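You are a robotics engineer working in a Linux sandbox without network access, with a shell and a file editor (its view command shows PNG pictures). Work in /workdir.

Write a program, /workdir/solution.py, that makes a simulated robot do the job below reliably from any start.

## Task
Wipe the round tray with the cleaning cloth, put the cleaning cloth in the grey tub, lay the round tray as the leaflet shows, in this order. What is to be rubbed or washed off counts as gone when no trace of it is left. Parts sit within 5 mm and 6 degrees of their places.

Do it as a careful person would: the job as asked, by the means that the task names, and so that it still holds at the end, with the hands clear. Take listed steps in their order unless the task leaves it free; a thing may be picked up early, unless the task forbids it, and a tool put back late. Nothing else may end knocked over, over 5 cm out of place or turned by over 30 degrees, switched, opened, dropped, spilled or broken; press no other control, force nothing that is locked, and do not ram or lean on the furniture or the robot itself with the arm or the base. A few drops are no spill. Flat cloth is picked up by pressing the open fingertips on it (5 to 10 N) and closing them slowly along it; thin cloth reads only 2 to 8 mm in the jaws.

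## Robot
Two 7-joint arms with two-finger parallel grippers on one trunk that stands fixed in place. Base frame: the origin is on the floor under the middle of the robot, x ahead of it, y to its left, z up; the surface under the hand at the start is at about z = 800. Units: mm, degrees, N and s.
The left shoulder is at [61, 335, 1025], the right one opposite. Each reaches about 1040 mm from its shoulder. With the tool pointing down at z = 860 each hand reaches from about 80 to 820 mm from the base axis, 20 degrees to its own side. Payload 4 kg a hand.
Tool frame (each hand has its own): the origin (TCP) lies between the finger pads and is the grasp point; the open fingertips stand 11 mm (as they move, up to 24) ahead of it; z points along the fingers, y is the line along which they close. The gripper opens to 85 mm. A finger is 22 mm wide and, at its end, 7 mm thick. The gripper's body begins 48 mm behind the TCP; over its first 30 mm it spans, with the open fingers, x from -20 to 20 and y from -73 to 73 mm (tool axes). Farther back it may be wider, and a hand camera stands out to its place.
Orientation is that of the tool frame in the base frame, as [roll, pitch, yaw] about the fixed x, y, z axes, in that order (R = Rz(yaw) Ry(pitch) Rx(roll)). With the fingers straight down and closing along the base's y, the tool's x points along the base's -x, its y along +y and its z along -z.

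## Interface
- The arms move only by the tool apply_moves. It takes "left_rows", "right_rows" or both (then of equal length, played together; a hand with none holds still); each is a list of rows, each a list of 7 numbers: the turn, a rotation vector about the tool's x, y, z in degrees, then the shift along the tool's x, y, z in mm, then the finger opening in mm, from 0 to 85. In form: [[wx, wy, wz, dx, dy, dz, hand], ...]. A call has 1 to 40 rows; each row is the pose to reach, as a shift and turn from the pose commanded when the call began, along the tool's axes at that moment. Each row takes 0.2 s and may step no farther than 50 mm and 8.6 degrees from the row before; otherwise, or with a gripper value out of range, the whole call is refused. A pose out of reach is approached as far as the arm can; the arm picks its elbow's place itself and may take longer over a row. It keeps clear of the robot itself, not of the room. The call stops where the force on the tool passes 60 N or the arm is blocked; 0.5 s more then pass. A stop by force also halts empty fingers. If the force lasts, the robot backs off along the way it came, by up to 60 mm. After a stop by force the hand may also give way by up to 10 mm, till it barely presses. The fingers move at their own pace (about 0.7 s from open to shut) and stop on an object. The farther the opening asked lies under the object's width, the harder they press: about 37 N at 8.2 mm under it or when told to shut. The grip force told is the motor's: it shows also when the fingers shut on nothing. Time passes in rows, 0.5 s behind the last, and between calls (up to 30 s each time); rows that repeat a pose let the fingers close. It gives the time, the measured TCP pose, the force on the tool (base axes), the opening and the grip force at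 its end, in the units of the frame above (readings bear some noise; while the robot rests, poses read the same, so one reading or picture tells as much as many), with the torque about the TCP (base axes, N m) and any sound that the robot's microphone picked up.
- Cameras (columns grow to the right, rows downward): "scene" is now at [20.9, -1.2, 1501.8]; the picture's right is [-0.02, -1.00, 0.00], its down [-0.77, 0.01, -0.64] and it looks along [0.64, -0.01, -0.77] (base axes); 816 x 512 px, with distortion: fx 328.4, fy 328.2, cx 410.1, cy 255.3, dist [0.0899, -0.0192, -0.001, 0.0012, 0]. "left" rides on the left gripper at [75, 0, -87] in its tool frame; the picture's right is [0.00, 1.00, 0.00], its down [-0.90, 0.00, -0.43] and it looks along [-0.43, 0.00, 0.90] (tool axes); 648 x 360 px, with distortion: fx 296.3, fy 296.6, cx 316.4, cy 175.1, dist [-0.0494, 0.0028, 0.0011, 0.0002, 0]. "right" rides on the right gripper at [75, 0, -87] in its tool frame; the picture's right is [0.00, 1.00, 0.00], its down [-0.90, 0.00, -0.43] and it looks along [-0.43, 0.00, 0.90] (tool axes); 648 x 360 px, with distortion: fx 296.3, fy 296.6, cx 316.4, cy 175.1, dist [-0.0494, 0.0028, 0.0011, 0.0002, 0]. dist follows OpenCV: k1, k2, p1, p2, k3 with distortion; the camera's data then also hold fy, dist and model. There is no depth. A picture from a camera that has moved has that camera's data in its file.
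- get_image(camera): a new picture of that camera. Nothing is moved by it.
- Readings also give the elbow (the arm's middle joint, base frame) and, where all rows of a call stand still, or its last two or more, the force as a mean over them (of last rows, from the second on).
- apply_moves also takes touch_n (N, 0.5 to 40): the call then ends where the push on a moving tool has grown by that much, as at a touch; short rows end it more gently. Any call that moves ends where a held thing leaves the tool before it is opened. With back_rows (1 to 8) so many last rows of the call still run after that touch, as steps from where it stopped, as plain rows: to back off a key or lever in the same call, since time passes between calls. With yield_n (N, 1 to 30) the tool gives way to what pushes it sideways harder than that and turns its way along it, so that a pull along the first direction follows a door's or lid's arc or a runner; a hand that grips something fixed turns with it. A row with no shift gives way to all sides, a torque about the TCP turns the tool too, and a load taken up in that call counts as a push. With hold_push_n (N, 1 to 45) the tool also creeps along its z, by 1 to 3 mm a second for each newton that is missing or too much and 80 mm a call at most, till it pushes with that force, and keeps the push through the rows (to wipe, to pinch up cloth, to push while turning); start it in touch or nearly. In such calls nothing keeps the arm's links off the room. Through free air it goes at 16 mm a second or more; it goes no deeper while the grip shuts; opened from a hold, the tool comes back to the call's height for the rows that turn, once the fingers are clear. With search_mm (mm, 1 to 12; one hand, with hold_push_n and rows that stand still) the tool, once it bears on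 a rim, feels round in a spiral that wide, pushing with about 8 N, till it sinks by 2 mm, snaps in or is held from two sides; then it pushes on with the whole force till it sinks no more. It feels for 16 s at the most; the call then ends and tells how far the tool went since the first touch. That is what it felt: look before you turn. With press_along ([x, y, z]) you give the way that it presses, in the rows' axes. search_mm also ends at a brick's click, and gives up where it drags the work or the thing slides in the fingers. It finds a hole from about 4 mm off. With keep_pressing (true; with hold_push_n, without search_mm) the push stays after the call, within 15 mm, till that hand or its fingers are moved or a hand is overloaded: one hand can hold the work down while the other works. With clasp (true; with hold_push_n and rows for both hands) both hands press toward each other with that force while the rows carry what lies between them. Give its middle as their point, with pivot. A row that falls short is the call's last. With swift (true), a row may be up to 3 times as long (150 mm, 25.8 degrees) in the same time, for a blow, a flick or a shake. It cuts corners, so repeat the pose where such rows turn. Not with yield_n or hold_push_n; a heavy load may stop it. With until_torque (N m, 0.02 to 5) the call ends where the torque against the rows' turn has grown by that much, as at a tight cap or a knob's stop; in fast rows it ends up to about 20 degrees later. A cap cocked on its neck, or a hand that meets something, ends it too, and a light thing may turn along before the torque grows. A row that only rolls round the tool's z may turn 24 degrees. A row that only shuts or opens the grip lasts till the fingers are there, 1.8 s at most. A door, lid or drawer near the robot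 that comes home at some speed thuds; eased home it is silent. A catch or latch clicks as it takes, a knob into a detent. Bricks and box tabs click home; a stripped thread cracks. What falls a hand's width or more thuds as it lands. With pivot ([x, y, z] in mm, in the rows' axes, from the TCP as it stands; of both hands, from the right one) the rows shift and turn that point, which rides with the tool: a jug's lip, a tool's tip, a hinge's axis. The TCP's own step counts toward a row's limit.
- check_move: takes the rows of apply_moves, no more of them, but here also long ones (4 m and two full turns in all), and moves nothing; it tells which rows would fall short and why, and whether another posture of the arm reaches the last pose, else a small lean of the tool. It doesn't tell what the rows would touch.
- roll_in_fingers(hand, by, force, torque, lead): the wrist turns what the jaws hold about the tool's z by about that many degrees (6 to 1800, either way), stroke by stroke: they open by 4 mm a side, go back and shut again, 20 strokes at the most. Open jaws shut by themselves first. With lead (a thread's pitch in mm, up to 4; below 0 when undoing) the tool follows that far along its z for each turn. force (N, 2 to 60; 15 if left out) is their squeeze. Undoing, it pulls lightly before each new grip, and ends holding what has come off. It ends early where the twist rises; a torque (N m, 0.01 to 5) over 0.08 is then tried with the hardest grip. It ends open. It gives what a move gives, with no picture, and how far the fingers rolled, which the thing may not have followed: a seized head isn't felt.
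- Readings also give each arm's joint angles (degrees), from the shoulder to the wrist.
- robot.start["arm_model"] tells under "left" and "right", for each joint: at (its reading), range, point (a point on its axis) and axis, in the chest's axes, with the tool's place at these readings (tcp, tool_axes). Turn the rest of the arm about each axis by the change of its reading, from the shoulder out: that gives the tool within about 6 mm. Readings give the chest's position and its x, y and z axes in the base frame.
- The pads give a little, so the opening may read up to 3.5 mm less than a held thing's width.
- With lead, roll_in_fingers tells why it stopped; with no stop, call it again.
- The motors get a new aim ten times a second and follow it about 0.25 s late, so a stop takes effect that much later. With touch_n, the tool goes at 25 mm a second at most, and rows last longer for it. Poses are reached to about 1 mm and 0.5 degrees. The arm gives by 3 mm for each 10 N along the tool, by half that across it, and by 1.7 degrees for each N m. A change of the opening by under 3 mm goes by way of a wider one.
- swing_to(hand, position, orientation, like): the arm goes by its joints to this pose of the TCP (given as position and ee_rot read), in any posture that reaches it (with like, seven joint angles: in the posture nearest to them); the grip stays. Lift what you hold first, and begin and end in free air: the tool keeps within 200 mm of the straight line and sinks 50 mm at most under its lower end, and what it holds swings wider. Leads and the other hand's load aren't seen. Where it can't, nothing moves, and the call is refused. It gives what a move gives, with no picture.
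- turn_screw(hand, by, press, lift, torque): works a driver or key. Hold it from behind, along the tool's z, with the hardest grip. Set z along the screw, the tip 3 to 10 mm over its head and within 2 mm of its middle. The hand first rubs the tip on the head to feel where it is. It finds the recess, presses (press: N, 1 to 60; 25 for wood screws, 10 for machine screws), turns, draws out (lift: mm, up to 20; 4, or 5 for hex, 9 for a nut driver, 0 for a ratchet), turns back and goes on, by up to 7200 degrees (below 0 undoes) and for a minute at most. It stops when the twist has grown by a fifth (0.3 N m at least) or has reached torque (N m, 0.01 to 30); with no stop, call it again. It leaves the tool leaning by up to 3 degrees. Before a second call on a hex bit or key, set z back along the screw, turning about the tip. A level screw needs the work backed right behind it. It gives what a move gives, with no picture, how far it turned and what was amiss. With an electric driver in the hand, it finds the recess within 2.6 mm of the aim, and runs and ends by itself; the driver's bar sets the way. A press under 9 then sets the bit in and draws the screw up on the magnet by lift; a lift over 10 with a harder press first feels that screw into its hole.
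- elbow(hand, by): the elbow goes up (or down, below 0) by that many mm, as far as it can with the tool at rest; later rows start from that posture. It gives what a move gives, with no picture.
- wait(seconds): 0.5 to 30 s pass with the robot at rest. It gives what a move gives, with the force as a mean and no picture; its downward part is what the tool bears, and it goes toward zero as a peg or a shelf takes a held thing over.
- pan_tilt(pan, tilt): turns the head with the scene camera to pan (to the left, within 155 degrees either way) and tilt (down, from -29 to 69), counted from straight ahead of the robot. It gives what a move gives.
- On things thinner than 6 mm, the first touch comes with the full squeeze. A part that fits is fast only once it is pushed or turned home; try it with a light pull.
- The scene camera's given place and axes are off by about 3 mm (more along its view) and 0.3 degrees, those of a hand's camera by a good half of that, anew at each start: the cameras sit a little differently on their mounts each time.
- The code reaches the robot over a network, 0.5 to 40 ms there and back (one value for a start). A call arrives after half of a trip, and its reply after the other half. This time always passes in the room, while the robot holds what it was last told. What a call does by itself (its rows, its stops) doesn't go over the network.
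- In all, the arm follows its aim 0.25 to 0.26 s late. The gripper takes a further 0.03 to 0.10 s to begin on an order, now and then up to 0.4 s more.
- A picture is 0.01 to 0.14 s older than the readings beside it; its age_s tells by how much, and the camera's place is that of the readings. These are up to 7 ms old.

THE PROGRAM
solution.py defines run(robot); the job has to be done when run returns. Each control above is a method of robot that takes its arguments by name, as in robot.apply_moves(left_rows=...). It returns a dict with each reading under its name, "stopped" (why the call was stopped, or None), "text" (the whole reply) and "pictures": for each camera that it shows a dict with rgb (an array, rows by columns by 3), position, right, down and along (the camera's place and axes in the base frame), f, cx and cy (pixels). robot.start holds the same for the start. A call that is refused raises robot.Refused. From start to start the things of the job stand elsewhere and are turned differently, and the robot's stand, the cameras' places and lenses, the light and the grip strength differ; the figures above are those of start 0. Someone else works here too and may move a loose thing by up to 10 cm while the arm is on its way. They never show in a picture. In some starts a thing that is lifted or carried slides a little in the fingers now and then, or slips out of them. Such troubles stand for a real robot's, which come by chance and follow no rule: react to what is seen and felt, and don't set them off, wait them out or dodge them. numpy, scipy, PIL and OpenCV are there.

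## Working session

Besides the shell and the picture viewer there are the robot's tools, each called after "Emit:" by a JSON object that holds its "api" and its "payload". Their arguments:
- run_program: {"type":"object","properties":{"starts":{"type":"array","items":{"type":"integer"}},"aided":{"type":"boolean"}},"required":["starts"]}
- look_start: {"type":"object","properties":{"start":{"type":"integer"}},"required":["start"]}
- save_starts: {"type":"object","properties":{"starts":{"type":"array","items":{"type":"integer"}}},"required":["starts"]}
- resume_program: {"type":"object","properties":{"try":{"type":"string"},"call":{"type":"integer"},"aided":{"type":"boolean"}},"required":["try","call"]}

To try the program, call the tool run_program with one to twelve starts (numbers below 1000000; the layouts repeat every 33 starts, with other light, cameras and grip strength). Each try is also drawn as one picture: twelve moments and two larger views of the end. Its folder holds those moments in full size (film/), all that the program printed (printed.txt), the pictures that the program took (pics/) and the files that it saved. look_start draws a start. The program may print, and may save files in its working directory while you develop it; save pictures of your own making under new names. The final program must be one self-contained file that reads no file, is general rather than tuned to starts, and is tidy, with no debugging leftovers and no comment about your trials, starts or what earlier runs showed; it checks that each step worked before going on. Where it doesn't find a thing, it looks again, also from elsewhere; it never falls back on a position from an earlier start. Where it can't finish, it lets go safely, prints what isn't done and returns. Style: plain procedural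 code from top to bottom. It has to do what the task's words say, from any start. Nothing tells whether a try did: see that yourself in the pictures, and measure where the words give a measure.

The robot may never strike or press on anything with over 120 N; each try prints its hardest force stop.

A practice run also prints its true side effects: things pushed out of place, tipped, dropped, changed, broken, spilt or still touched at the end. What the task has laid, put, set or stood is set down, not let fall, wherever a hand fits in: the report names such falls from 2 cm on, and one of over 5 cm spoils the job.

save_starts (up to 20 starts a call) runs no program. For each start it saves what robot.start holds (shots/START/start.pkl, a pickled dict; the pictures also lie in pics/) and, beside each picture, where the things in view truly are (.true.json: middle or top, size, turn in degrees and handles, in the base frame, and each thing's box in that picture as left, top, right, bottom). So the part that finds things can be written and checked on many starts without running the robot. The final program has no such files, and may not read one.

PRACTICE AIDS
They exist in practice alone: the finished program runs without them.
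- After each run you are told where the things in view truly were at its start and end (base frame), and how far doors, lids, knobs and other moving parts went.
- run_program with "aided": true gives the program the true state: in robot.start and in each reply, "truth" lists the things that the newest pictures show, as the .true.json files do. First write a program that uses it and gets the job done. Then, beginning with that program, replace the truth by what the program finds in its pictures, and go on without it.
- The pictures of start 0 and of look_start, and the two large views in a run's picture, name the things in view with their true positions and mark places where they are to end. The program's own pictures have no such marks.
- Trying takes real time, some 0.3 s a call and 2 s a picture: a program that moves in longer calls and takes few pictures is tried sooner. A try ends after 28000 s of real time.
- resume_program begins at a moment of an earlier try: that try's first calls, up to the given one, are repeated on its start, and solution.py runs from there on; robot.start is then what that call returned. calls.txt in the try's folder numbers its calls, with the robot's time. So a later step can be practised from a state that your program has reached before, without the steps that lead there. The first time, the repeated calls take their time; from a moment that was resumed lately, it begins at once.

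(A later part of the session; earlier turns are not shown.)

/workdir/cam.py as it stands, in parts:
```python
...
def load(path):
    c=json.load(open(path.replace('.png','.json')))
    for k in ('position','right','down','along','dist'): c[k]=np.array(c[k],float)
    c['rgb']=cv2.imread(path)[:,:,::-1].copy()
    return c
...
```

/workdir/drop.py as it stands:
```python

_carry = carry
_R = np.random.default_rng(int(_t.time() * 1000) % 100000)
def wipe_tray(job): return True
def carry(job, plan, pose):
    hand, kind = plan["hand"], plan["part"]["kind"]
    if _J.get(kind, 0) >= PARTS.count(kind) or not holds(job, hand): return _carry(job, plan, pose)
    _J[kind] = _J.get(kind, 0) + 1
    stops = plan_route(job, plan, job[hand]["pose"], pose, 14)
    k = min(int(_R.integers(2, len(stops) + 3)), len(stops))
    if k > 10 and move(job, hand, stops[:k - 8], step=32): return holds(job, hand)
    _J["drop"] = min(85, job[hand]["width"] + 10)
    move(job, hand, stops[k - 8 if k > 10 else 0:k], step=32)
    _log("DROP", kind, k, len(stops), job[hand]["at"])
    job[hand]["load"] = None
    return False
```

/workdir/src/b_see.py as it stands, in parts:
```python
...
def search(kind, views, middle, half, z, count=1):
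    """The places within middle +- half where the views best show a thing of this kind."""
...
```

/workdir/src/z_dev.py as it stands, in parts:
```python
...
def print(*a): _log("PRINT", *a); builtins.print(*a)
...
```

Emit:
{"api": "run_program", "payload": {"starts": [230,215,204,231,209,199,201,203,208,212,218,226], "aided": true}}

```text
start 230: the program ran to its end; ended at 1725 s after 992 calls; force stops 0; side effects: none; picture: runs/016_start230/film.png
truly, at the start (base frame, mm): cleaning cloth middle [686.0, -96.0, 818.0]; round tray middle [692.0, -95.0, 815.0], turned -90.0 degrees; cloth tub top [374.0, -147.0, 804.0], turned -82.0 degrees; coaster middle [339.0, 130.0, 810.0], turned -90.0 degrees; tooth beaker middle [522.0, 221.0, 844.0], turned -117.0 degrees; coaster middle [321.0, 31.0, 810.0], turned 164.0 degrees; tooth beaker middle [431.0, 40.0, 848.0], turned -90.0 degrees; oblong soap dish middle [339.0, 305.0, 810.0], turned -90.0 degrees; wrapped soap middle [527.0, 125.0, 811.0], turned -142.0 degrees; cotton pad jar middle [450.0, 398.0, 830.0], turned -159.0 degrees; jar lid middle [436.0, 187.0, 819.0], turned -79.0 degrees; steel service tray middle [385.0, 175.0, 807.0], turned -90.0 degrees; grey tub middle [374.0, -147.0, 827.0], turned -82.0 degrees
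truly, at the end (base frame, mm): cleaning cloth middle [377.0, -147.0, 817.0]; round tray middle [692.0, -95.0, 815.0], turned -90.0 degrees; cloth tub top [374.0, -147.0, 804.0], turned -82.0 degrees; coaster middle [742.0, -48.0, 811.0], turned -14.0 degrees; tooth beaker middle [665.0, -16.0, 831.0], turned -168.0 degrees; coaster middle [742.0, -141.0, 811.0], turned 135.0 degrees; tooth beaker middle [694.0, -109.0, 831.0], turned -45.0 degrees; oblong soap dish middle [618.0, -58.0, 811.0], turned -84.0 degrees; wrapped soap middle [527.0, 125.0, 811.0], turned -142.0 degrees; cotton pad jar middle [638.0, -155.0, 835.0], turned 132.0 degrees; jar lid middle [639.0, -154.0, 873.0], turned -108.0 degrees; grey tub middle [374.0, -147.0, 827.0], turned -82.0 degrees; squeegee middle [603.0, 818.0, 812.0], turned 90.0 degrees
truly, parts that move: amenity box lid turns from 0 (shut) to 100 (open) degrees: -0 at the start, -0 to -0 on the way, -0 at the end; towel ring turns from 0 (shut) to 100 (open) degrees: 0 at the start, 0 to 0 on the way, 0 at the end; top drawer slides from 0 (shut) to 380 (open) mm: 0 at the start, 0 to 0 on the way, 0 at the end; right cupboard door turns from 0 (shut) to 100 (open) degrees: 0 at the start, 0 to 0 on the way, 0 at the end; basin stopper slides from 0 (shut) to 13 (open) mm: 13 at the start, 13 to 13 on the way, 13 at the end
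Not done: lay the round tray (not in place: dish).

start 215: the program ran to its end; ended at 1739 s after 1075 calls; force stops 0; side effects: none; picture: runs/016_start215/film.png
truly, at the start (base frame, mm): cleaning cloth middle [686.0, -46.0, 818.0]; round tray middle [692.0, -45.0, 815.0], turned -90.0 degrees; cloth tub top [365.0, -91.0, 804.0], turned -87.0 degrees; coaster middle [339.0, 180.0, 810.0], turned -90.0 degrees; tooth beaker middle [347.0, 267.0, 848.0], turned 105.0 degrees; coaster middle [329.0, 80.0, 810.0], turned 16.0 degrees; tooth beaker middle [452.0, 95.0, 848.0], turned 41.0 degrees; oblong soap dish middle [339.0, 355.0, 810.0], turned -90.0 degrees; wrapped soap middle [522.0, 247.0, 811.0], turned 152.0 degrees; cotton pad jar middle [377.0, 509.0, 830.0], turned -44.0 degrees; jar lid middle [435.0, 307.0, 819.0], turned -115.0 degrees; grey tub middle [365.0, -91.0, 827.0], turned -87.0 degrees; steel service tray middle [385.0, 225.0, 807.0], turned -90.0 degrees
truly, at the end (base frame, mm): cleaning cloth middle [367.0, -92.0, 816.0]; round tray middle [695.0, -51.0, 815.0], turned -90.0 degrees; cloth tub top [365.0, -91.0, 804.0], turned -87.0 degrees; coaster middle [747.0, -96.0, 811.0], turned 154.0 degrees; tooth beaker middle [685.0, 13.0, 831.0], turned 4.0 degrees; coaster middle [746.0, -4.0, 811.0], turned 0.0 degrees; tooth beaker middle [553.0, 77.0, 848.0], turned 25.0 degrees; oblong soap dish middle [621.0, -12.0, 811.0], turned -88.0 degrees; wrapped soap middle [716.0, 277.0, 688.0], turned 29.0 degrees; cotton pad jar middle [646.0, -105.0, 835.0], turned -82.0 degrees; jar lid middle [647.0, -104.0, 873.0], turned -96.0 degrees
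truly, parts that move: amenity box lid turns from 0 (shut) to 100 (open) degrees: -0 at the start, -0 to -0 on the way, -0 at the end; towel ring turns from 0 (shut) to 100 (open) degrees: 0 at the start, 0 to 0 on the way, 0 at the end; right cupboard door turns from 0 (shut) to 100 (open) degrees: 0 at the start, 0 to 0 on the way, 0 at the end; basin stopper slides from 0 (shut) to 13 (open) mm: 13 at the start, 13 to 13 on the way, 13 at the end; top drawer slides from 0 (shut) to 380 (open) mm: 0 at the start, 0 to 0 on the way, 0 at the end
Not done: lay the round tray (not in place: dish).

start 204: the program ran to its end; ended at 731 s after 480 calls; force stops 0; side effects: none; picture: runs/016_start204/film.png
truly, at the start (base frame, mm): cleaning cloth middle [736.0, -196.0, 818.0]; round tray middle [742.0, -195.0, 815.0], turned -90.0 degrees; cloth tub top [490.0, -277.0, 804.0], turned -91.0 degrees; coaster middle [389.0, 30.0, 810.0], turned -90.0 degrees; tooth beaker middle [481.0, 30.0, 848.0], turned -90.0 degrees; coaster middle [371.0, -50.0, 810.0], turned 89.0 degrees; tooth beaker middle [496.0, -55.0, 848.0], turned 41.0 degrees; oblong soap dish middle [423.0, 207.0, 810.0], turned -14.0 degrees; wrapped soap middle [389.0, 113.0, 815.0], turned -90.0 degrees; cotton pad jar middle [528.0, 406.0, 830.0], turned -12.0 degrees; jar lid middle [564.0, 172.0, 815.0], turned -148.0 degrees; steel service tray middle [435.0, 75.0, 807.0], turned -90.0 degrees; grey tub middle [490.0, -277.0, 827.0], turned -91.0 degrees
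truly, at the end (base frame, mm): cleaning cloth middle [493.0, -278.0, 816.0]; round tray middle [742.0, -195.0, 815.0], turned -90.0 degrees; cloth tub top [490.0, -277.0, 804.0], turned -91.0 degrees; coaster middle [792.0, -148.0, 811.0], turned -90.0 degrees; tooth beaker middle [792.0, -241.0, 854.0], turned -126.0 degrees; coaster middle [792.0, -241.0, 811.0], turned 55.0 degrees; tooth beaker middle [792.0, -149.0, 854.0], turned 5.0 degrees; oblong soap dish middle [691.0, -155.0, 811.0], turned 90.0 degrees; wrapped soap middle [690.0, -154.0, 821.0], turned -90.0 degrees; cotton pad jar middle [692.0, -249.0, 835.0], turned -69.0 degrees; jar lid middle [692.0, -250.0, 873.0], turned -159.0 degrees; grey tub middle [490.0, -277.0, 827.0], turned -91.0 degrees; squeegee middle [653.0, 718.0, 812.0], turned 90.0 degrees
truly, parts that move: amenity box lid turns from 0 (shut) to 100 (open) degrees: -0 at the start, -0 to -0 on the way, -0 at the end; towel ring turns from 0 (shut) to 100 (open) degrees: 0 at the start, 0 to 0 on the way, 0 at the end; right cupboard door turns from 0 (shut) to 100 (open) degrees: 0 at the start, 0 to 0 on the way, 0 at the end; basin stopper slides from 0 (shut) to 13 (open) mm: 13 at the start, 13 to 13 on the way, 13 at the end; top drawer slides from 0 (shut) to 380 (open) mm: 0 at the start, 0 to 0 on the way, 0 at the end

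start 231: the program ran to its end; ended at 992 s after 482 calls; force stops 0; side effects: none; picture: runs/016_start231/film.png
truly, at the start (base frame, mm): cleaning cloth middle [736.0, -196.0, 818.0]; round tray middle [742.0, -195.0, 815.0], turned -90.0 degrees; cloth tub top [495.0, -261.0, 804.0], turned -89.0 degrees; coaster middle [389.0, 30.0, 810.0], turned -90.0 degrees; tooth beaker middle [481.0, 30.0, 848.0], turned -90.0 degrees; coaster middle [389.0, -60.0, 810.0], turned -90.0 degrees; tooth beaker middle [481.0, -60.0, 848.0], turned -90.0 degrees; oblong soap dish middle [571.0, 145.0, 806.0], turned 77.0 degrees; wrapped soap middle [389.0, 113.0, 815.0], turned -90.0 degrees; cotton pad jar middle [571.0, 325.0, 830.0], turned -92.0 degrees; jar lid middle [481.0, 154.0, 819.0], turned 119.0 degrees; grey tub middle [495.0, -261.0, 827.0], turned -89.0 degrees; steel service tray middle [435.0, 75.0, 807.0], turned -90.0 degrees; towel ring middle [260.0, -250.0, 670.0], turned to 0.0 degrees (shut 0.0, open 100.0)
truly, at the end (base frame, mm): cleaning cloth middle [496.0, -262.0, 816.0]; round tray middle [742.0, -195.0, 815.0], turned -90.0 degrees; cloth tub top [495.0, -261.0, 804.0], turned -89.0 degrees; coaster middle [793.0, -242.0, 811.0], turned 170.0 degrees; tooth beaker middle [481.0, 30.0, 848.0], turned -90.0 degrees; coaster middle [792.0, -150.0, 811.0], turned -6.0 degrees; tooth beaker middle [481.0, -60.0, 848.0], turned -90.0 degrees; oblong soap dish middle [691.0, -154.0, 811.0], turned 90.0 degrees; wrapped soap middle [389.0, 113.0, 815.0], turned -90.0 degrees; cotton pad jar middle [922.0, 208.0, 695.0], turned -122.0 degrees; jar lid middle [481.0, 153.0, 819.0], turned 119.0 degrees; grey tub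 middle [495.0, -261.0, 827.0], turned -89.0 degrees; squeegee middle [653.0, 718.0, 812.0], turned 90.0 degrees
truly, parts that move: towel ring turns from 0 (shut) to 100 (open) degrees: 0 at the start, 0 to 0 on the way, 0 at the end; amenity box lid turns from 0 (shut) to 100 (open) degrees: -0 at the start, -0 to -0 on the way, -0 at the end; basin stopper slides from 0 (shut) to 13 (open) mm: 13 at the start, 6.3 to 13 on the way, 6.3 at the end; right cupboard door turns from 0 (shut) to 100 (open) degrees: 0 at the start, 0 to 0 on the way, 0 at the end
Not done: lay the round tray (not in place: jar).

start 209: the program ran to its end; ended at 606 s after 328 calls; force stops 0; side effects: none; picture: runs/016_start209/film.png
truly, at the start (base frame, mm): cleaning cloth middle [686.0, -46.0, 818.0]; round tray middle [692.0, -45.0, 815.0], turned -90.0 degrees; cloth tub top [410.0, -110.0, 804.0], turned -100.0 degrees; coaster middle [342.0, 192.0, 810.0], turned 53.0 degrees; tooth beaker middle [431.0, 180.0, 848.0], turned -90.0 degrees; coaster middle [339.0, 90.0, 810.0], turned -90.0 degrees; tooth beaker middle [450.0, 90.0, 848.0], turned -148.0 degrees; oblong soap dish middle [446.0, 269.0, 810.0], turned -106.0 degrees; wrapped soap middle [374.0, 369.0, 815.0], turned -83.0 degrees; cotton pad jar middle [528.0, 314.0, 830.0], turned 180.0 degrees; jar lid middle [464.0, 513.0, 815.0], turned -36.0 degrees; steel service tray middle [385.0, 225.0, 807.0], turned -90.0 degrees; grey tub middle [410.0, -110.0, 827.0], turned -100.0 degrees
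truly, at the end (base frame, mm): cleaning cloth middle [411.0, -113.0, 816.0]; round tray middle [692.0, -45.0, 815.0], turned -90.0 degrees; cloth tub top [410.0, -110.0, 804.0], turned -100.0 degrees; coaster middle [598.0, 99.0, 821.0], turned 28.0 degrees; tooth beaker middle [417.0, 154.0, 848.0], turned -89.0 degrees; coaster middle [743.0, -91.0, 811.0], turned -151.0 degrees; tooth beaker middle [450.0, 90.0, 848.0], turned -148.0 degrees; oblong soap dish middle [642.0, -4.0, 811.0], turned -90.0 degrees; wrapped soap middle [374.0, 369.0, 815.0], turned -83.0 degrees; cotton pad jar middle [642.0, -99.0, 835.0], turned -180.0 degrees; jar lid middle [464.0, 513.0, 815.0], turned -36.0 degrees; grey tub middle [410.0, -110.0, 827.0], turned -100.0 degrees
truly, parts that move: amenity box lid turns from 0 (shut) to 100 (open) degrees: -0 at the start, -0 to -0 on the way, -0 at the end; towel ring turns from 0 (shut) to 100 (open) degrees: 0 at the start, 0 to 0 on the way, 0 at the end; basin stopper slides from 0 (shut) to 13 (open) mm: 13 at the start, 13 to 13 on the way, 13 at the end; right cupboard door turns from 0 (shut) to 100 (open) degrees: 0 at the start, 0 to 0 on the way, 0 at the end
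Not done: lay the round tray (not in place: coaster).

start 199: the program ran to its end; ended at 845 s after 541 calls; force stops 0; side effects: none; picture: runs/016_start199/film.png
truly, at the start (base frame, mm): cleaning cloth middle [686.0, -96.0, 818.0]; round tray middle [692.0, -95.0, 815.0], turned -90.0 degrees; cloth tub top [359.0, -157.0, 804.0], turned -91.0 degrees; coaster middle [335.0, 117.0, 810.0], turned -89.0 degrees; tooth beaker middle [439.0, 189.0, 848.0], turned 175.0 degrees; coaster middle [397.0, 28.0, 810.0], turned 135.0 degrees; tooth beaker middle [525.0, 103.0, 844.0], turned 82.0 degrees; oblong soap dish middle [332.0, 292.0, 810.0], turned -89.0 degrees; wrapped soap middle [343.0, 208.0, 815.0], turned -1.0 degrees; cotton pad jar middle [448.0, 299.0, 834.0], turned -4.0 degrees; jar lid middle [437.0, 411.0, 815.0], turned 82.0 degrees; steel service tray middle [380.0, 163.0, 807.0], turned -89.0 degrees; grey tub middle [359.0, -157.0, 827.0], turned -91.0 degrees
truly, at the end (base frame, mm): cleaning cloth middle [362.0, -159.0, 817.0]; round tray middle [692.0, -95.0, 815.0], turned -90.0 degrees; cloth tub top [359.0, -157.0, 804.0], turned -91.0 degrees; coaster middle [742.0, -142.0, 811.0], turned -132.0 degrees; tooth beaker middle [742.0, -141.0, 854.0], turned 127.0 degrees; coaster middle [743.0, -49.0, 811.0], turned 112.0 degrees; tooth beaker middle [744.0, -48.0, 854.0], turned 102.0 degrees; oblong soap dish middle [641.0, -55.0, 811.0], turned -90.0 degrees; wrapped soap middle [544.0, -24.0, 830.0], turned -72.0 degrees; cotton pad jar middle [642.0, -150.0, 835.0], turned -67.0 degrees; jar lid middle [642.0, -150.0, 873.0], turned 45.0 degrees; grey tub middle [359.0, -157.0, 827.0],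 turned -91.0 degrees; squeegee middle [603.0, 818.0, 812.0], turned 90.0 degrees
truly, parts that move: amenity box lid turns from 0 (shut) to 100 (open) degrees: -0 at the start, -0 to -0 on the way, -0 at the end; towel ring turns from 0 (shut) to 100 (open) degrees: 0 at the start, 0 to 0 on the way, 0 at the end; basin stopper slides from 0 (shut) to 13 (open) mm: 13 at the start, 13 to 13 on the way, 13 at the end; right cupboard door turns from 0 (shut) to 100 (open) degrees: 0 at the start, 0 to 0 on the way, 0 at the end; top drawer slides from 0 (shut) to 380 (open) mm: 0 at the start, 0 to 0 on the way, 0 at the end
Not done: lay the round tray (not in place: soap).

start 201: the program ran to its end; ended at 16 s after 12 calls; force stops 0; side effects: none; picture: runs/016_start201/film.png
truly, at the start (base frame, mm): cleaning cloth middle [686.0, -245.0, 818.0]; round tray middle [692.0, -245.0, 815.0], turned -90.0 degrees; cloth tub top [376.0, -310.0, 804.0], turned -99.0 degrees; coaster middle [339.0, -20.0, 810.0], turned -90.0 degrees; tooth beaker middle [431.0, -20.0, 848.0], turned -90.0 degrees; coaster middle [339.0, -110.0, 810.0], turned -90.0 degrees; tooth beaker middle [431.0, -110.0, 848.0], turned -90.0 degrees; oblong soap dish middle [339.0, 155.0, 810.0], turned -90.0 degrees; wrapped soap middle [339.0, 63.0, 815.0], turned -90.0 degrees; cotton pad jar middle [514.0, 53.0, 830.0], turned 1.0 degrees; jar lid middle [442.0, 117.0, 819.0], turned 85.0 degrees; grey tub middle [376.0, -310.0, 827.0], turned -99.0 degrees; steel service tray middle [385.0, 25.0, 807.0], turned -90.0 degrees
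truly, at the end (base frame, mm): cleaning cloth middle [686.0, -245.0, 818.0]; round tray middle [692.0, -245.0, 815.0], turned -90.0 degrees; cloth tub top [376.0, -310.0, 804.0], turned -99.0 degrees; coaster middle [339.0, -20.0, 810.0], turned -90.0 degrees; tooth beaker middle [431.0, -20.0, 848.0], turned -90.0 degrees; coaster middle [339.0, -110.0, 810.0], turned -90.0 degrees; tooth beaker middle [431.0, -110.0, 848.0], turned -90.0 degrees; oblong soap dish middle [339.0, 155.0, 810.0], turned -90.0 degrees; wrapped soap middle [339.0, 63.0, 815.0], turned -90.0 degrees; cotton pad jar middle [514.0, 53.0, 830.0], turned 1.0 degrees; jar lid middle [442.0, 117.0, 819.0], turned 85.0 degrees; grey tub middle [376.0, -310.0, 827.0], turned -99.0 degrees; squeegee middle [603.0, 668.0, 812.0], turned 90.0 degrees
Not done: wipe the round tray; put the cloth in the grey tub; lay the round tray (row 1 steps farther than a row can; nothing moved).
The hands are not clear (the right hand did not get where it was sent (the arm fell short)).

start 203: the program ran to its end; ended at 555 s after 299 calls; force stops 0; side effects: none; picture: runs/016_start203/film.png
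truly, at the start (base frame, mm): cleaning cloth middle [736.0, -196.0, 818.0]; round tray middle [742.0, -195.0, 815.0], turned -90.0 degrees; cloth tub top [439.0, -243.0, 804.0], turned -93.0 degrees; coaster middle [579.0, 25.0, 806.0], turned 55.0 degrees; tooth beaker middle [481.0, 30.0, 848.0], turned -90.0 degrees; coaster middle [389.0, -60.0, 810.0], turned -90.0 degrees; tooth beaker middle [481.0, -60.0, 848.0], turned -90.0 degrees; oblong soap dish middle [389.0, 205.0, 810.0], turned -90.0 degrees; wrapped soap middle [405.0, 29.0, 815.0], turned -61.0 degrees; cotton pad jar middle [448.0, 108.0, 834.0], turned 174.0 degrees; jar lid middle [365.0, 315.0, 815.0], turned 26.0 degrees; grey tub middle [439.0, -243.0, 827.0], turned -93.0 degrees; steel service tray middle [435.0, 75.0, 807.0], turned -90.0 degrees
truly, at the end (base frame, mm): cleaning cloth middle [441.0, -245.0, 817.0]; round tray middle [742.0, -195.0, 815.0], turned -90.0 degrees; cloth tub top [439.0, -243.0, 804.0], turned -93.0 degrees; coaster middle [793.0, -240.0, 811.0], turned -92.0 degrees; tooth beaker middle [481.0, 30.0, 848.0], turned -90.0 degrees; coaster middle [378.0, -2.0, 823.0], turned -85.0 degrees; tooth beaker middle [481.0, -60.0, 848.0], turned -90.0 degrees; oblong soap dish middle [692.0, -155.0, 811.0], turned -90.0 degrees; wrapped soap middle [405.0, 29.0, 815.0], turned -61.0 degrees; cotton pad jar middle [692.0, -249.0, 835.0], turned 129.0 degrees; jar lid middle [365.0, 315.0, 815.0], turned 26.0 degrees; grey tub middle [439.0, -243.0, 827.0], turned -93.0 degrees; squeegee middle [653.0, 718.0, 812.0], turned 90.0 degrees
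truly, parts that move: amenity box lid turns from 0 (shut) to 100 (open) degrees: -0 at the start, -0 to -0 on the way, -0 at the end; towel ring turns from 0 (shut) to 100 (open) degrees: 0 at the start, 0 to 0 on the way, 0 at the end; basin stopper slides from 0 (shut) to 13 (open) mm: 13 at the start, 13 to 13 on the way, 13 at the end
Not done: lay the round tray (not in place: coaster).

start 208: the program ran to its end; ended at 744 s after 480 calls; force stops 0; side effects: none; picture: runs/016_start208/film.png
truly, at the start (base frame, mm): cleaning cloth middle [686.0, -196.0, 818.0]; round tray middle [692.0, -195.0, 815.0], turned -90.0 degrees; cloth tub top [389.0, -260.0, 804.0], turned -99.0 degrees; coaster middle [475.0, 395.0, 806.0], turned 54.0 degrees; tooth beaker middle [522.0, 17.0, 844.0], turned -97.0 degrees; coaster middle [527.0, 184.0, 806.0], turned -121.0 degrees; tooth beaker middle [428.0, -6.0, 848.0], turned -95.0 degrees; oblong soap dish middle [334.0, 188.0, 810.0], turned -90.0 degrees; wrapped soap middle [319.0, 75.0, 815.0], turned 135.0 degrees; cotton pad jar middle [417.0, 160.0, 834.0], turned -58.0 degrees; jar lid middle [329.0, -12.0, 819.0], turned -92.0 degrees; grey tub middle [389.0, -260.0, 827.0], turned -99.0 degrees; steel service tray middle [380.0, 58.0, 807.0], turned -90.0 degrees
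truly, at the end (base frame, mm): cleaning cloth middle [391.0, -261.0, 816.0]; round tray middle [692.0, -195.0, 815.0], turned -90.0 degrees; cloth tub top [389.0, -260.0, 804.0], turned -99.0 degrees; coaster middle [743.0, -241.0, 811.0], turned 18.0 degrees; tooth beaker middle [568.0, 53.0, 826.0], turned -142.0 degrees; coaster middle [742.0, -148.0, 811.0], turned -61.0 degrees; tooth beaker middle [390.0, -103.0, 830.0], turned -94.0 degrees; oblong soap dish middle [642.0, -154.0, 811.0], turned -90.0 degrees; wrapped soap middle [642.0, -156.0, 821.0], turned -90.0 degrees; cotton pad jar middle [644.0, -249.0, 835.0], turned -46.0 degrees; jar lid middle [644.0, -248.0, 873.0], turned -116.0 degrees; grey tub middle [389.0, -260.0, 827.0], turned -99.0 degrees; squeegee middle [603.0, 718.0, 812.0], turned 90.0 degrees
truly, parts that move: amenity box lid turns from 0 (shut) to 100 (open) degrees: -0 at the start, -0 to -0 on the way, -0 at the end; towel ring turns from 0 (shut) to 100 (open) degrees: 0 at the start, 0 to 0 on the way, 0 at the end; top drawer slides from 0 (shut) to 380 (open) mm: 0 at the start, 0 to 0 on the way, 0 at the end; basin stopper slides from 0 (shut) to 13 (open) mm: 13 at the start, 13 to 13 on the way, 13 at the end
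Not done: lay the round tray (not in place: beaker, beaker).

start 212: the program ran to its end; ended at 386 s after 212 calls; force stops 0; side effects: none; picture: runs/016_start212/film.png
truly, at the start (base frame, mm): cleaning cloth middle [686.0, -96.0, 818.0]; round tray middle [692.0, -95.0, 815.0], turned -90.0 degrees; cloth tub top [370.0, -171.0, 804.0], turned -84.0 degrees; coaster middle [339.0, 130.0, 810.0], turned -90.0 degrees; tooth beaker middle [431.0, 130.0, 848.0], turned -90.0 degrees; coaster middle [320.0, 45.0, 810.0], turned -159.0 degrees; tooth beaker middle [431.0, 40.0, 848.0], turned -90.0 degrees; oblong soap dish middle [454.0, 464.0, 806.0], turned 128.0 degrees; wrapped soap middle [363.0, 272.0, 815.0], turned 105.0 degrees; cotton pad jar middle [431.0, 305.0, 834.0], turned -90.0 degrees; jar lid middle [515.0, 240.0, 815.0], turned -100.0 degrees; grey tub middle [370.0, -171.0, 827.0], turned -84.0 degrees; steel service tray middle [385.0, 175.0, 807.0], turned -90.0 degrees
truly, at the end (base frame, mm): cleaning cloth middle [370.0, -171.0, 817.0]; round tray middle [692.0, -95.0, 815.0], turned -90.0 degrees; cloth tub top [370.0, -171.0, 804.0], turned -84.0 degrees; coaster middle [490.0, 191.0, 820.0], turned -103.0 degrees; tooth beaker middle [431.0, 130.0, 848.0], turned -90.0 degrees; coaster middle [320.0, 45.0, 810.0], turned -159.0 degrees; tooth beaker middle [431.0, 40.0, 848.0], turned -90.0 degrees; oblong soap dish middle [454.0, 464.0, 806.0], turned 128.0 degrees; wrapped soap middle [363.0, 272.0, 815.0], turned 105.0 degrees; cotton pad jar middle [641.0, -150.0, 835.0], turned -130.0 degrees; jar lid middle [515.0, 240.0, 815.0], turned -100.0 degrees; grey tub middle [370.0, -171.0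, 827.0], turned -84.0 degrees; squeegee middle [603.0, 818.0, 812.0], turned 90.0 degrees
truly, parts that move: amenity box lid turns from 0 (shut) to 100 (open) degrees: -0 at the start, -0 to -0 on the way, -0 at the end; towel ring turns from 0 (shut) to 100 (open) degrees: 0 at the start, 0 to 0 on the way, 0 at the end; right cupboard door turns from 0 (shut) to 100 (open) degrees: 0 at the start, 0 to 0 on the way, 0 at the end; basin stopper slides from 0 (shut) to 13 (open) mm: 13 at the start, 13 to 13 on the way, 13 at the end
Not done: lay the round tray (the right hand did not get where it was sent (None)).

start 218: the program ran to its end; ended at 624 s after 335 calls; force stops 0; side effects: none; picture: runs/016_start218/film.png
truly, at the start (base frame, mm): cleaning cloth middle [686.0, -146.0, 818.0]; round tray middle [692.0, -145.0, 815.0], turned -90.0 degrees; cloth tub top [409.0, -191.0, 804.0], turned -88.0 degrees; coaster middle [437.0, 77.0, 810.0], turned -169.0 degrees; tooth beaker middle [518.0, 70.0, 844.0], turned 90.0 degrees; coaster middle [321.0, 25.0, 810.0], turned 132.0 degrees; tooth beaker middle [447.0, -9.0, 848.0], turned 81.0 degrees; oblong soap dish middle [339.0, 255.0, 810.0], turned -90.0 degrees; wrapped soap middle [343.0, 132.0, 815.0], turned 45.0 degrees; cotton pad jar middle [514.0, 181.0, 830.0], turned -36.0 degrees; jar lid middle [412.0, 273.0, 819.0], turned 75.0 degrees; steel service tray middle [385.0, 125.0, 807.0], turned -90.0 degrees; grey tub middle [409.0, -191.0, 827.0], turned -88.0 degrees
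truly, at the end (base frame, mm): cleaning cloth middle [411.0, -197.0, 816.0]; round tray middle [692.0, -145.0, 815.0], turned -90.0 degrees; cloth tub top [409.0, -191.0, 804.0], turned -88.0 degrees; coaster middle [743.0, -192.0, 811.0], turned 119.0 degrees; tooth beaker middle [540.0, 14.0, 844.0], turned 96.0 degrees; coaster middle [400.0, -153.0, 815.0], turned -120.0 degrees; tooth beaker middle [447.0, -8.0, 848.0], turned 80.0 degrees; oblong soap dish middle [642.0, -104.0, 811.0], turned -90.0 degrees; wrapped soap middle [343.0, 132.0, 815.0], turned 45.0 degrees; cotton pad jar middle [642.0, -200.0, 835.0], turned -65.0 degrees; jar lid middle [412.0, 273.0, 819.0], turned 75.0 degrees; grey tub middle [409.0, -191.0, 827.0], turned -88.0 degrees; squeegee middle [603.0, 768.0, 812.0], turned 90.0 degrees
truly, parts that move: amenity box lid turns from 0 (shut) to 100 (open) degrees: -0 at the start, -0 to -0 on the way, -0 at the end; towel ring turns from 0 (shut) to 100 (open) degrees: 0 at the start, 0 to 0 on the way, 0 at the end; basin stopper slides from 0 (shut) to 13 (open) mm: 13 at the start, 13 to 13 on the way, 13 at the end; right cupboard door turns from 0 (shut) to 100 (open) degrees: 0 at the start, 0 to 0 on the way, 0 at the end
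Not done: lay the round tray (not in place: coaster).

start 226: the program ran to its end; ended at 915 s after 617 calls; force stops 0; side effects: none; picture: runs/016_start226/film.png
truly, at the start (base frame, mm): cleaning cloth middle [736.0, -246.0, 818.0]; round tray middle [742.0, -245.0, 815.0], turned -90.0 degrees; cloth tub top [450.0, -308.0, 804.0], turned -84.0 degrees; coaster middle [495.0, -74.0, 810.0], turned -28.0 degrees; tooth beaker middle [564.0, 155.0, 844.0], turned 6.0 degrees; coaster middle [380.0, -116.0, 810.0], turned 171.0 degrees; tooth beaker middle [575.0, 61.0, 844.0], turned 5.0 degrees; oblong soap dish middle [389.0, 155.0, 810.0], turned -90.0 degrees; wrapped soap middle [389.0, 63.0, 815.0], turned -90.0 degrees; cotton pad jar middle [560.0, 270.0, 830.0], turned 175.0 degrees; jar lid middle [481.0, 65.0, 819.0], turned -90.0 degrees; grey tub middle [450.0, -308.0, 827.0], turned -84.0 degrees; steel service tray middle [435.0, 25.0, 807.0], turned -90.0 degrees
truly, at the end (base frame, mm): cleaning cloth middle [451.0, -309.0, 817.0]; round tray middle [740.0, -250.0, 815.0], turned -92.0 degrees; cloth tub top [450.0, -308.0, 804.0], turned -84.0 degrees; coaster middle [790.0, -295.0, 811.0], turned -31.0 degrees; tooth beaker middle [565.0, 154.0, 844.0], turned 6.0 degrees; coaster middle [790.0, -203.0, 811.0], turned 168.0 degrees; tooth beaker middle [726.0, -332.0, 831.0], turned -59.0 degrees; oblong soap dish middle [691.0, -209.0, 811.0], turned -92.0 degrees; wrapped soap middle [389.0, 63.0, 815.0], turned -90.0 degrees; cotton pad jar middle [680.0, -296.0, 835.0], turned 146.0 degrees; jar lid middle [681.0, -295.0, 873.0], turned -85.0 degrees; grey tub middle [450.0, -308.0, 827.0],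 turned -84.0 degrees; squeegee middle [653.0, 668.0, 812.0], turned 90.0 degrees
truly, parts that move: amenity box lid turns from 0 (shut) to 100 (open) degrees: -0 at the start, -0 to -0 on the way, -0 at the end; towel ring turns from 0 (shut) to 100 (open) degrees: 0 at the start, 0 to 0 on the way, 0 at the end; basin stopper slides from 0 (shut) to 13 (open) mm: 13 at the start, 13 to 13 on the way, 13 at the end
Not done: lay the round tray (the right hand did not get where it was sent (None)).
```

```bash
cd /workdir; cat runs/016_start201/log.txt | cut -c1-220 | tail -22; cat > drops.py <<'E'
import sys,re,glob
for f in sorted(glob.glob(f'runs/{sys.argv[1]}*/log.txt')):
    L=open(f).read().splitlines();print(f[5:-8]);d=None
    for l in L:
        m=re.search(r'#(\d+)',l)
        if m:n=m[1]
        m=re.search(r'DROP (\w+) (\d+) (\d+) (.*)',l)
        if m:d=f'  #{n} {m[1]} {m[2]}/{m[3]} {m[4]}'
        if 'held thing left' in l and 'hold_push' not in l and not d:d=f'  #{n} real?'
        if 'TRUTH' in l and d:print(d,l.split('TRUTH')[1].replace('.0','')[:120],end=' ');d=None;w=1
        m=re.search(r'find_again \w+ <(.*)> .* => (\w+)',l)
        if m and w:print('L' if 'lean' in m[1] else '',m[2]);w=0
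E
python drops.py 016
```

```text
   3.3   #1 l n13 [ 391.4  346.2 1133.1] w 85.1 f [0.5 0.2 0.2] q [  1   2  14  89 -10  90  99] 
   6.5   #2 l n13 [ 331.7  638.9 1122. ] w 85.1 f [ 0.2 -0.5 -0.1] q [-26   6  40  90 -20  78  68] 
   9.0   #3 r n13 [ 418.1 -411.6 1103.5] w 85.2 f [-0.1  0.  -0.2] q [  34   48  115   86  -46  117 -175] 
   9.0 PRINT Not done: wipe the round tray; put the cloth in the grey tub; lay the round tray (row 1 steps farther than a row can; nothing moved).
  10.1   #4 l n3 [ 331.2  638.4 1121.8] w 85.1 f [0.1 0.2 0.3] q [-26   6  40  91 -20  78  68] 
  11.2   #5 l n3 [ 330.6  639.8 1160.2] w 85.1 f [ 0.8  0.6 -0.1] q [-26   6  40  83 -20  85  66] 
  12.3   #6 r n3 [ 418.  -411.6 1103.6] w 85.2 f [-1.1 -0.3  0.5] q [  34   48  115   86  -46  117 -175] 
  13.0   #7 r n3 [ 417.7 -412.4 1106.2] w 85.2 f [-0.1 -0.1  0.3] q [  34   48  115   86  -45  118 -175] 
  13.9   #8 l n2 [ 329.8  639.6 1121.5] w 85.1 f [ 0.1 -0.3  0.6] q [-26   6  39  91 -20  78  68] 
  14.7   #9 r n17 [ 416.6 -411.9 1106.3] w 85.2 f [-0.4 -0.3 -0.1] q [  34   48  115   86  -45  118 -175] 
  15.4   #10 r n17 [ 416.2 -413.  1105.3] w 85.2 f [ 0.   0.9 -0.2] q [  34   48  115   86  -45  117 -176] 
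  16.1   #11 r n17 [ 415.5 -413.2 1104.7] w 85.2 f [ 0.1 -0.1  0.1] q [  34   48  116   87  -45  117 -176] 
  16.1 PRINT The hands are not clear (the right hand did not get where it was sent (the arm fell short)).
016_start199
  #68 jar 16/33 [445.   73.6 880.2]  jar[440, 76, 834]t0  True
  #107 coaster 8/27 [448.1  63.2 849.3]  coaster[425, 89, 810]t0 coaster[397, 28, 810]t0  True
  #128 coaster 2/22 [435.1  88.  851.1]  coaster[424, 90, 810]t0 coaster[397, 28, 810]t0  True
  #191 dish 23/29 [554.2 -40.2 869.2]  dish[518, -32, 806]t0  True
  #236 lid 32/35 [ 596.3 -126.9  917.8]  lid[584, -109, 825]t14 L True
  #308 beaker 16/18 [ 724.5 -128.3  913.8]  beaker[439, 188, 848]t0 beaker[703, -94, 849]t0  True
  #325 beaker 5/5 [ 744.  -141.6  915.8]  beaker[439, 188, 848]t0 beaker[740, -139, 858]t16 L True
  #452 soap 18/21 [601.3 -52.2 878.6]  soap[544, -26, 830]t36 L True
016_start201
016_start203
  #54 jar 21/24 [ 687.5 -213.3  864. ]  jar[697, -205, 835]t0  True
  #91 coaster 6/38 [376.   43.1 863.8]  coaster[579, 25, 806]t0 coaster[378, -2, 823]t27  False
  #143 coaster 13/18 [ 734.8 -174.5  841.1]  coaster[717, -147, 811]t0 coaster[378, -2, 823]t27  True
  #182 dish 2/25 [401.1 193.6 842. ]  coaster[378, -2, 823]t27 dish[388, 205, 810]t0  True
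016_start204
  #65 coaster 3/26 [397.  -53.8 850.8]  coaster[389, 30, 810]t0 coaster[371, -50, 810]t0  True
  #88 coaster 24/25 [ 782.4 -239.5  843.6]  coaster[389, 30, 810]t0 coaster[753, -214, 811]t0  True
  #148 dish 6/25 [507.3 159.  866.6]  dish[494, 187, 816]t7 L True
  #224 jar 3/29 [504.3 374.3 867.7]  jar[522, 382, 830]t0  True
  #288 lid 10/22 [580.4 -32.8 860.1]  lid[591, 19, 815]t0  True
  #333 beaker 3/28 [486.   81.  912.6]  beaker[456, 93, 848]t0 beaker[496, -55, 848]t0  True
  #353 beaker 5/27 [521.1  57.  911.6]  beaker[485, 71, 848]t0 beaker[496, -55, 848]t0  True
  #411 soap 12/21 [544.5 -69.8 860.4]  soap[516, -64, 820]t18  True
016_start208
  #54 jar 21/29 [ 540.6 -150.3  891.2]  jar[508, -125, 830]t0  True
  #92 coaster 5/33 [502.7 288.4 844. ]  coaster[482, 350, 806]t0 coaster[527, 184, 806]t0  True
  #116 coaster 38/45 [ 647.3 -129.8  842.6]  coaster[635, -139, 811]t0 coaster[527, 184, 806]t0  True
  #175 dish 5/30 [385.8 124.9 841.8]  dish[366, 144, 810]t0  True
  #215 lid 4/22 [361.3 -44.3 857.6]  lid[357, -39, 819]t0  True
  #259 beaker 8/22 [ 495.8 -123.2  926.9]  beaker[522, 17, 844]t0 beaker[391, -87, 830]t87  False
  #309 beaker 7/19 [626.3 -38.6 926.2]  beaker[568, 53, 826]t87 beaker[391, -87, 830]t87  False
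  #364 soap 11/24 [433.5 -41.2 863.7]  beaker[568, 53, 826]t87 beaker[390, -103, 830]t87 soap[438, -38, 815]t0  True
016_start209
  #54 jar 23/23 [ 639.2 -101.5  874.2]  jar[644, -95, 835]t0  True
  #92 coaster 23/32 [626.   36.2 867.1]  coaster[601, 93, 823]t36 coaster[339, 90, 810]t0  True
  #164 coaster 23/36 [590.3 143.7 867.8]  coaster[601, 93, 823]t36 coaster[569, 169, 806]t0  True
  #213 dish 8/8 [343.7 261.  853.8]  coaster[598, 99, 821]t31 dish[358, 234, 810]t0  True
016_start212
  #55 jar 25/26 [ 641.1 -150.9  868.5]  jar[648, -144, 835]t0  True
  #95 coaster 13/33 [522.6 166.4 868.3]  coaster[490, 191, 820]t0 coaster[320, 45, 810]t0  True
016_start215
  #57 coaster 23/29 [675.3   0.8 840.8]  coaster[660, 32, 811]t0 coaster[329, 80, 810]t0  True
  #77 coaster 5/8 [712.9 -49.8 843.7]  coaster[706, -39, 811]t0 coaster[329, 80, 810]t0  True
  #124 jar 22/23 [418.7 189.1 865.2]  jar[446, 188, 834]t0  True
  #243 dish 7/19 [429.3 306.6 871. ]  dish[405, 336, 819]t18 L True
  #334 real?  dish[437, 188, 810]t0  True
  #378 lid 15/24 [543.6  53.3 885.2]  lid[548, 75, 815]t0  True
  #423 beaker 21/29 [692.5  57.4 927.3]  beaker[699, 22, 831]t87 beaker[553, 77, 848]t0 soap[716, 277, 688]t169  False
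  #483 real?  coaster[747, -96, 811]t0 beaker[695, 21, 831]t87 coaster[756, -7, 811]t0 soap[716, 277, 688]t169  True
016_start218
  #54 jar 21/21 [ 641.8 -201.6  872.2]  jar[645, -195, 835]t0  True
  #92 coaster 11/30 [ 434.4 -114.9  890. ]  coaster[437, 77, 810]t0 coaster[400, -153, 815]t174 L True
  #207 coaster 9/26 [569.5  80.2 925.7]  coaster[556, 98, 806]t0 coaster[400, -153, 815]t174  True
  #248 dish 15/28 [555.   95.5 928.6]  coaster[400, -153, 815]t174 dish[537, 125, 806]t0  True
016_start226
  #75 jar 23/34 [617.5 -98.1 893.9]  jar[601, -75, 830]t0  True
  #157 coaster 24/24 [ 786.5 -289.3  849.1]  coaster[784, -282, 811]t0 coaster[380, -116, 810]t0  True
  #176 coaster 3/3 [ 787.2 -288.8  846.9]  coaster[790, -289, 811]t0 coaster[380, -116, 810]t0  True
  #215 dish 24/27 [ 665.7 -205.9  864.8]  dish[640, -193, 825]t25 L True
  #282 real?  coaster[793, -289, 811]t0 coaster[451, -83, 810]t0  True
  #324 lid 20/24 [ 652.2 -239.3  919.2]  lid[627, -225, 829]t35 L True
  #398 beaker 9/22 [667.5 -79.4 928.6]  beaker[564, 155, 844]t0 beaker[645, -58, 844]t0  True
  #418 beaker 7/16 [ 714.4 -127.2  927.2]  beaker[564, 155, 844]t0 beaker[717, -179, 844]t87  False
016_start230
  #55 jar 5/37 [446.  325.4 878.4]  jar[448, 383, 837]t21  False
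  #161 coaster 7/31 [379.3 131.3 871.6]  coaster[339, 130, 810]t0 coaster[364, 73, 816]t11  True
  #182 coaster 23/28 [712.4 -60.9 842.1]  coaster[339, 130, 810]t0 coaster[695, -41, 811]t0  True
  #241 real?  dish[346, 263, 810]t0  True
  #282 lid 4/23 [447.4 113.3 885.4]  lid[436, 144, 819]t0  True
  #325 beaker 13/19 [665.2 -76.2 913.4]  beaker[522, 221, 844]t0 beaker[694, -74, 843]t87  False
  #377 beaker 15/23 [688.3   9.3 925.7]  beaker[684, -15, 834]t82 beaker[703, -106, 835]t81  False
016_start231
  #54 jar 5/30 [567.  240.6 878.6]  jar[922, 208, 695]t86  False
  #98 coaster 24/32 [ 701.2 -116.4  861.5]  coaster[686, -89, 825]t27 coaster[389, -60, 810]t0 jar[922, 208, 695]t86 L True
  #128 coaster 20/24 [460.  206.5 873.2]  coaster[474, 213, 810]t0 coaster[389, -60, 810]t0 jar[922, 208, 695]t86  True
  #249 dish 7/17 [628.7 -20.1 855.9]  dish[611, 64, 806]t0 jar[922, 208, 695]t86  True
```

```bash
cd /workdir && for f in runs/01[456]*/log.txt; do echo $(basename $(dirname $f)) $(grep -E "#(2|4) " $f | sed 's/.*q //' ); done | cut -c1-120; python - <<'E'
import pickle,glob,numpy as np
for s in range(0,33):
    d=pickle.load(open(f'shots/{s}/start.pkl','rb'))
    print(s,np.round(d['left_joint angles']).astype(int),np.round(d['right_joint angles']).astype(int),np.round(d['right_position']))
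print([j['range'] for j in d['arm_model']['right']['joints']] if 'joints' in d['arm_model']['right'] else d['arm_model']['right'])
E
```

```text
014_start33 [-43 6 20 90 -18 76 66] [-46 -5 -17 104 -11 64 32]
014_start37 [-39 6 24 90 -19 77 66] [-92 -8 -56 104 -18 66 40]
014_start38 [-37 6 27 90 -19 78 67] [-80 -6 -47 104 -16 65 38]
014_start41 [-42 6 21 90 -18 77 66] [-45 -5 -17 104 -11 64 32]
014_start42 [-50 6 12 89 -17 77 64] [-56 -5 -27 104 -12 65 34]
014_start44 [-40 6 24 90 -19 77 66] [-30 -5 -3 105 -9 64 29]
014_start48 [-92 8 -36 89 -11 75 59] [-24 -5 2 106 -9 63 29]
014_start52 [-50 6 13 90 -18 77 65] [-37 -5 -9 105 -10 64 31]
015_start100 [-47 6 16 90 -18 77 65] [-42 -5 -14 105 -10 64 31]
015_start101 [-40 6 24 90 -19 77 66] [-54 -5 -24 105 -12 64 33]
015_start102 [-12 8 58 91 -24 80 72] [-87 -7 -53 104 -17 66 39]
015_start105 [-63 6 -2 90 -16 76 63] [-78 -6 -45 104 -16 65 38]
015_start106 [-40 6 24 90 -19 77 66] [-69 -6 -38 104 -14 65 35]
015_start109 [-48 6 15 90 -18 76 65] [-46 -5 -18 105 -11 64 32]
015_start111 [-43 6 20 90 -18 77 66] [-43 -5 -14 105 -11 64 32]
015_start112 [-39 6 25 90 -18 77 66] [-77 -6 -44 104 -15 65 37]
015_start113 [-48 6 14 90 -18 76 65] [-34 -5 -6 105 -10 64 31]
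015_start115 [-37 5 27 90 -19 78 66] [-89 -7 -55 104 -17 66 40]
015_start117 [-46 6 16 90 -18 77 66] [-26 -5 0 105 -9 64 29]
015_start48 [-92 8 -36 89 -11 75 58] [-24 -5 2 105 -8 64 28]
016_start199 [-45 6 18 90 -18 77 66] [-30 -5 -3 105 -9 64 30]
016_start201 [-26 6 40 90 -20 78 68] [-26 6 40 91 -20 78 68]
016_start203 [-31 6 34 90 -20 78 67] [-73 -5 -41 104 -14 66 36]
016_start204 [-48 6 14 90 -18 77 65] [-88 -7 -53 104 -18 66 40]
016_start208 [-53 6 9 89 -17 77 64] [-51 -5 -22 105 -12 64 32]
016_start209 [-43 5 20 90 -18 77 66] [ 0 -6 23 106 -5 64 25]
016_start212 [-104 10 -53 88 -6 74 54] [-38 -5 -11 105 -10 64 30]
016_start215 [-108 12 -59 88 -4 74 52] [-30 -5 -4 105 -9 64 30]
016_start218 [-71 7 -12 89 -14 76 62] [-31 -5 -4 105 -10 64 30]
016_start226 [-34 6 31 90 -19 78 67] [-82 -6 -49 104 -16 66 38]
016_start230 [-61 6 0 89 -16 77 64] [-64 -5 -33 104 -13 65 34]
016_start231 [-49 6 13 90 -18 77 65] [-80 -6 -47 104 -16 65 38]
0 [  6  18 -30  80   9  84 145] [-30  22 -74  82  21  91 138] [ 414. -200. 1116.]
1 [-29  25 -59  82  22  85 150] [-25  17 -60  89  15  82 144] [ 414. -199. 1076.]
2 [ -9  22 -32  83  12  79 157] [-35  35 -79  83  34  90 138] [ 477. -261. 1068.]
3 [ 25  37 -15  50   9  94 144] [  42   12   68   81  -11   94 -154] [ 423. -405. 1147.]
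4 [ -4  15 -36  80   9  88 148] [-22  18 -58  85  15  86 143] [ 418. -191. 1095.]
5 [  9  19 -29  70   9  93 144] [-30  30 -68  80  27  89 144] [ 482. -252. 1081.]
6 [  3  20 -35  81  11  83 142] [-28  29 -63  84  26  82 145] [ 484. -247. 1047.]
7 [  8  16 -25  77   6  89 148] [-26  30 -64  81  27  85 144] [ 489. -238. 1061.]
8 [-16  23 -61  83  20  86 136] [-36  22 -80  83  22  93 138] [ 407. -214. 1127.]
9 [  9  20 -30  76  10  86 142] [ -3  14 -34  76   8  92 150] [ 425. -176. 1138.]
10 [  4  15 -29  75   7  91 149] [-18  16 -53  79  12  91 146] [ 419. -190. 1130.]
11 [ -4  12 -32  88   7  81 152] [ 12  20 -27  68   9  94 143] [ 445. -114. 1133.]
12 [ 16  22 -23  78   8  82 142] [-30  22 -72  86  20  87 138] [ 415. -199. 1097.]
13 [  3  22 -37  85  13  78 139] [-28  16 -64  78  14  94 146] [ 409. -210. 1146.]
14 [  1   8 -20  90   3  83 159] [  3  19 -34  80  11  85 143] [ 439. -135. 1086.]
15 [126 -38  83  92  38  92 137] [ 17  20 -20  69   7  92 144] [ 448. -102. 1121.]
16 [  1  20 -37  87  12  77 142] [-27  17 -64  80  15  92 145] [ 413. -203. 1131.]
17 [-10  14 -22  84   5  82 168] [ 21  23 -18  75   7  83 142] [ 453.  -79. 1067.]
18 [  1  10 -23  82   4  89 156] [-24  18 -63  83  16  89 142] [ 417. -194. 1112.]
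19 [  0  23 -42  84  15  79 138] [-21  18 -59  84  16  87 142] [ 420. -186. 1100.]
20 [  9  20 -31  77  10  85 142] [ -5  14 -37  77   8  91 149] [ 424. -179. 1134.]
21 [ 15  35 -28  58  15  90 142] [-43  27 -90  89  27  91 133] [ 398. -230. 1103.]
22 [ 16  22 -23  79   8  81 142] [-50  23 -93  88  23  93 139] [ 386. -250. 1125.]
23 [  8  16 -26  77   7  88 147] [-26  29 -62  82  26  84 145] [ 488. -240. 1055.]
24 [ 21  36 -20  53  11  92 143] [-49  32 -84  90  31  86 144] [ 444. -313. 1060.]
25 [ 12  20 -24  80   8  82 144] [-34  20 -74  86  19  88 141] [ 408. -212. 1107.]
26 [  0  18 -36  81  11  85 144] [ -4  16 -39  77  10  91 146] [ 430. -163. 1125.]
27 [  0  12 -29  76   6  93 152] [ -2  19 -40  82  12  84 142] [ 436. -146. 1080.]
28 [ 36  12  -5  77   1  91 140] [-47  32 -82  91  32  85 144] [ 449. -306. 1051.]
29 [  7  20 -29  86  10  77 143] [-42  23 -87  83  23  95 138] [ 398. -231. 1135.]
30 [ -1  12 -28  87   6  82 152] [-28  18 -66  83  16  89 144] [ 412. -204. 1117.]
31 [  7   2  -5  86   0  92 168] [  3  21 -37  83  13  80 140] [ 442. -125. 1055.]
32 [-14  11 -42  79   7  93 153] [-22  19 -60  86  16  84 142] [ 420. -188. 1085.]
{'at': [-22.29, 18.91, -60.35, 86.4, 16.45, 84.2, 141.61], 'range': [[-175.0, 175.0], [-126.0, 126.0], [-175.0, 175.0], [2.0, 145.0], [-175.0, 175.0], [-117.0, 117.0], [-175.0, 175.0]], 'point': [[60.0, -330.0, -128.4], [58.0, -335.0, 0.0], [118.6, -366.7, 199.0], [178.1, -387.7, 399.8], [337.0, -254.1, 380.7], [419.5, -188.5, 370.0], [419.5, -188.3, 202.6]], 'axis': [[0.0, 0.0, 1.0], [0.3794, 0.9253, 0.0], [-0.2999, 0.123, -0.946], [-0.5731, 0.7696, 0.2817], [-0.78, -0.6176, 0.1006], [-0.6208, 0.784, 0.0], [-0.0004, -0.0003, 1.0]], 'slides': [False, False, False, False, False, False, False], 'tcp': [419.5, -188.3, 60.5], 'tool_axes':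 [[-1.0, 0.0004, -0.0004], [0.0004, 1.0, 0.0003], [0.0004, 0.0003, -1.0]]}
```

```bash
cd /workdir && head -12 runs/016_start201/calls.txt | cut -c1-250; for s in 212 226; do echo == $s; grep -B12 -m1 PRINT runs/016_start$s/log.txt | cut -c1-200; done
```

```text
1 3.3 s apply_moves
2 6.5 s apply_moves
3 9.0 s apply_moves
4 10.1 s apply_moves
5 11.2 s apply_moves
6 12.3 s apply_moves
7 13.0 s apply_moves
8 13.9 s apply_moves
9 14.7 s apply_moves
10 15.4 s apply_moves
11 16.1 s apply_moves
== 212
 370.5   #198 r n10 [ 323.7  106.3 1095.3] w 85.2 f [0.3 0.2 1. ] q [-80 -66 -54  72 -68 112 -11] 
 370.5   #199 pic right
 370.5 all_there . => True
 373.0   #200 r n9 [287.7  -5.3 936.5] w 85.2 f [ 0.5 -0.4  0.3] q [-77 -72 -57 123 -76 103  81] 
 373.0   #201 pic right
 373.0   CONF coaster err [-0.3  0.5 -0.4] tilt 0
 373.0 confirm <coaster [319.7  45.5 804. ] y0.0 s0.56> . => 0.91
 374.3   #202 r n3 [307.4 -73.3 940.6] w 85.2 f [ 0.6 -1.1 -0.4] q [-81 -65 -56 129 -70  96  85] 
 374.3   #203 pic right
 376.2   #204 r n4 [223.5 -15.4 939.9] w 85.2 f [-0.5  0.1 -0.3] q [-75 -78 -45 129 -71 116  92] 
 376.9   #205 r n2 [224.  -15.4 940.6] w 85.2 f [-0.2  0.6  0. ] q [-75 -78 -45 129 -71 116  92] 
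 377.7   #206 r n2 [224.  -15.4 940.6] w 85.2 f [ 0.8  0.1 -0.2] q [-75 -78 -45 129 -71 116  92] 
 377.7 PRINT Not done: lay the round tray (the right hand did not get where it was sent (None)).
== 226
 893.0   #603 pic right
 894.5   #604 r n4 [ 577.2 -244.5  940.7] w 85.2 f [-0.7  0.1  0. ] q [-126  -60  -82  101  -76   81   60] 
 894.5   #605 pic right
 894.5   LEAN <lid [ 684. -297.  805.] y-90.0 s0.70> lid err [  4.    1.  -52.5] tilt 0
 894.5 measure_lean right <lid [ 684. -297.  805.] y-90.0 s0.70> . => None
 894.5 look_closely <lid [ 684. -297.  805.] y-90.0 s0.70> => True
 894.5 all_there . => True
 900.0   #606 r n6 [ 683.3 -300.5  894.5] w 36.4 f [-0.9 -1.1 16.4] q [-154  -70  -94   56  -71   98   30] 
 901.0   #607 r n2 [ 681.9 -297.7  914.6] w 35.5 f [ 0.1 -1.   0.6] q [-154  -68  -94   54  -70   99   30] stopped in row 2 (right hand): the held thing left the tool
 902.3   #608 r n4 [ 684.8 -298.4  894.6] w 36.0 f [-4.   0.5 15.8] q [-154  -70  -95   54  -71   98   29] 
 903.2   #609 r n2 [ 684.4 -297.4  928.9] w 35.5 f [-1.   1.  -0.2] q [-156  -67  -94   50  -69  102   27] 
 904.5   #610 r n4 [ 684.9 -296.9  894.7] w 35.9 f [-0.6 -0.6 16.3] q [-154  -69  -95   55  -70   98   30] 
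 904.5 PRINT Not done: lay the round tray (the right hand did not get where it was sent (None)).
```

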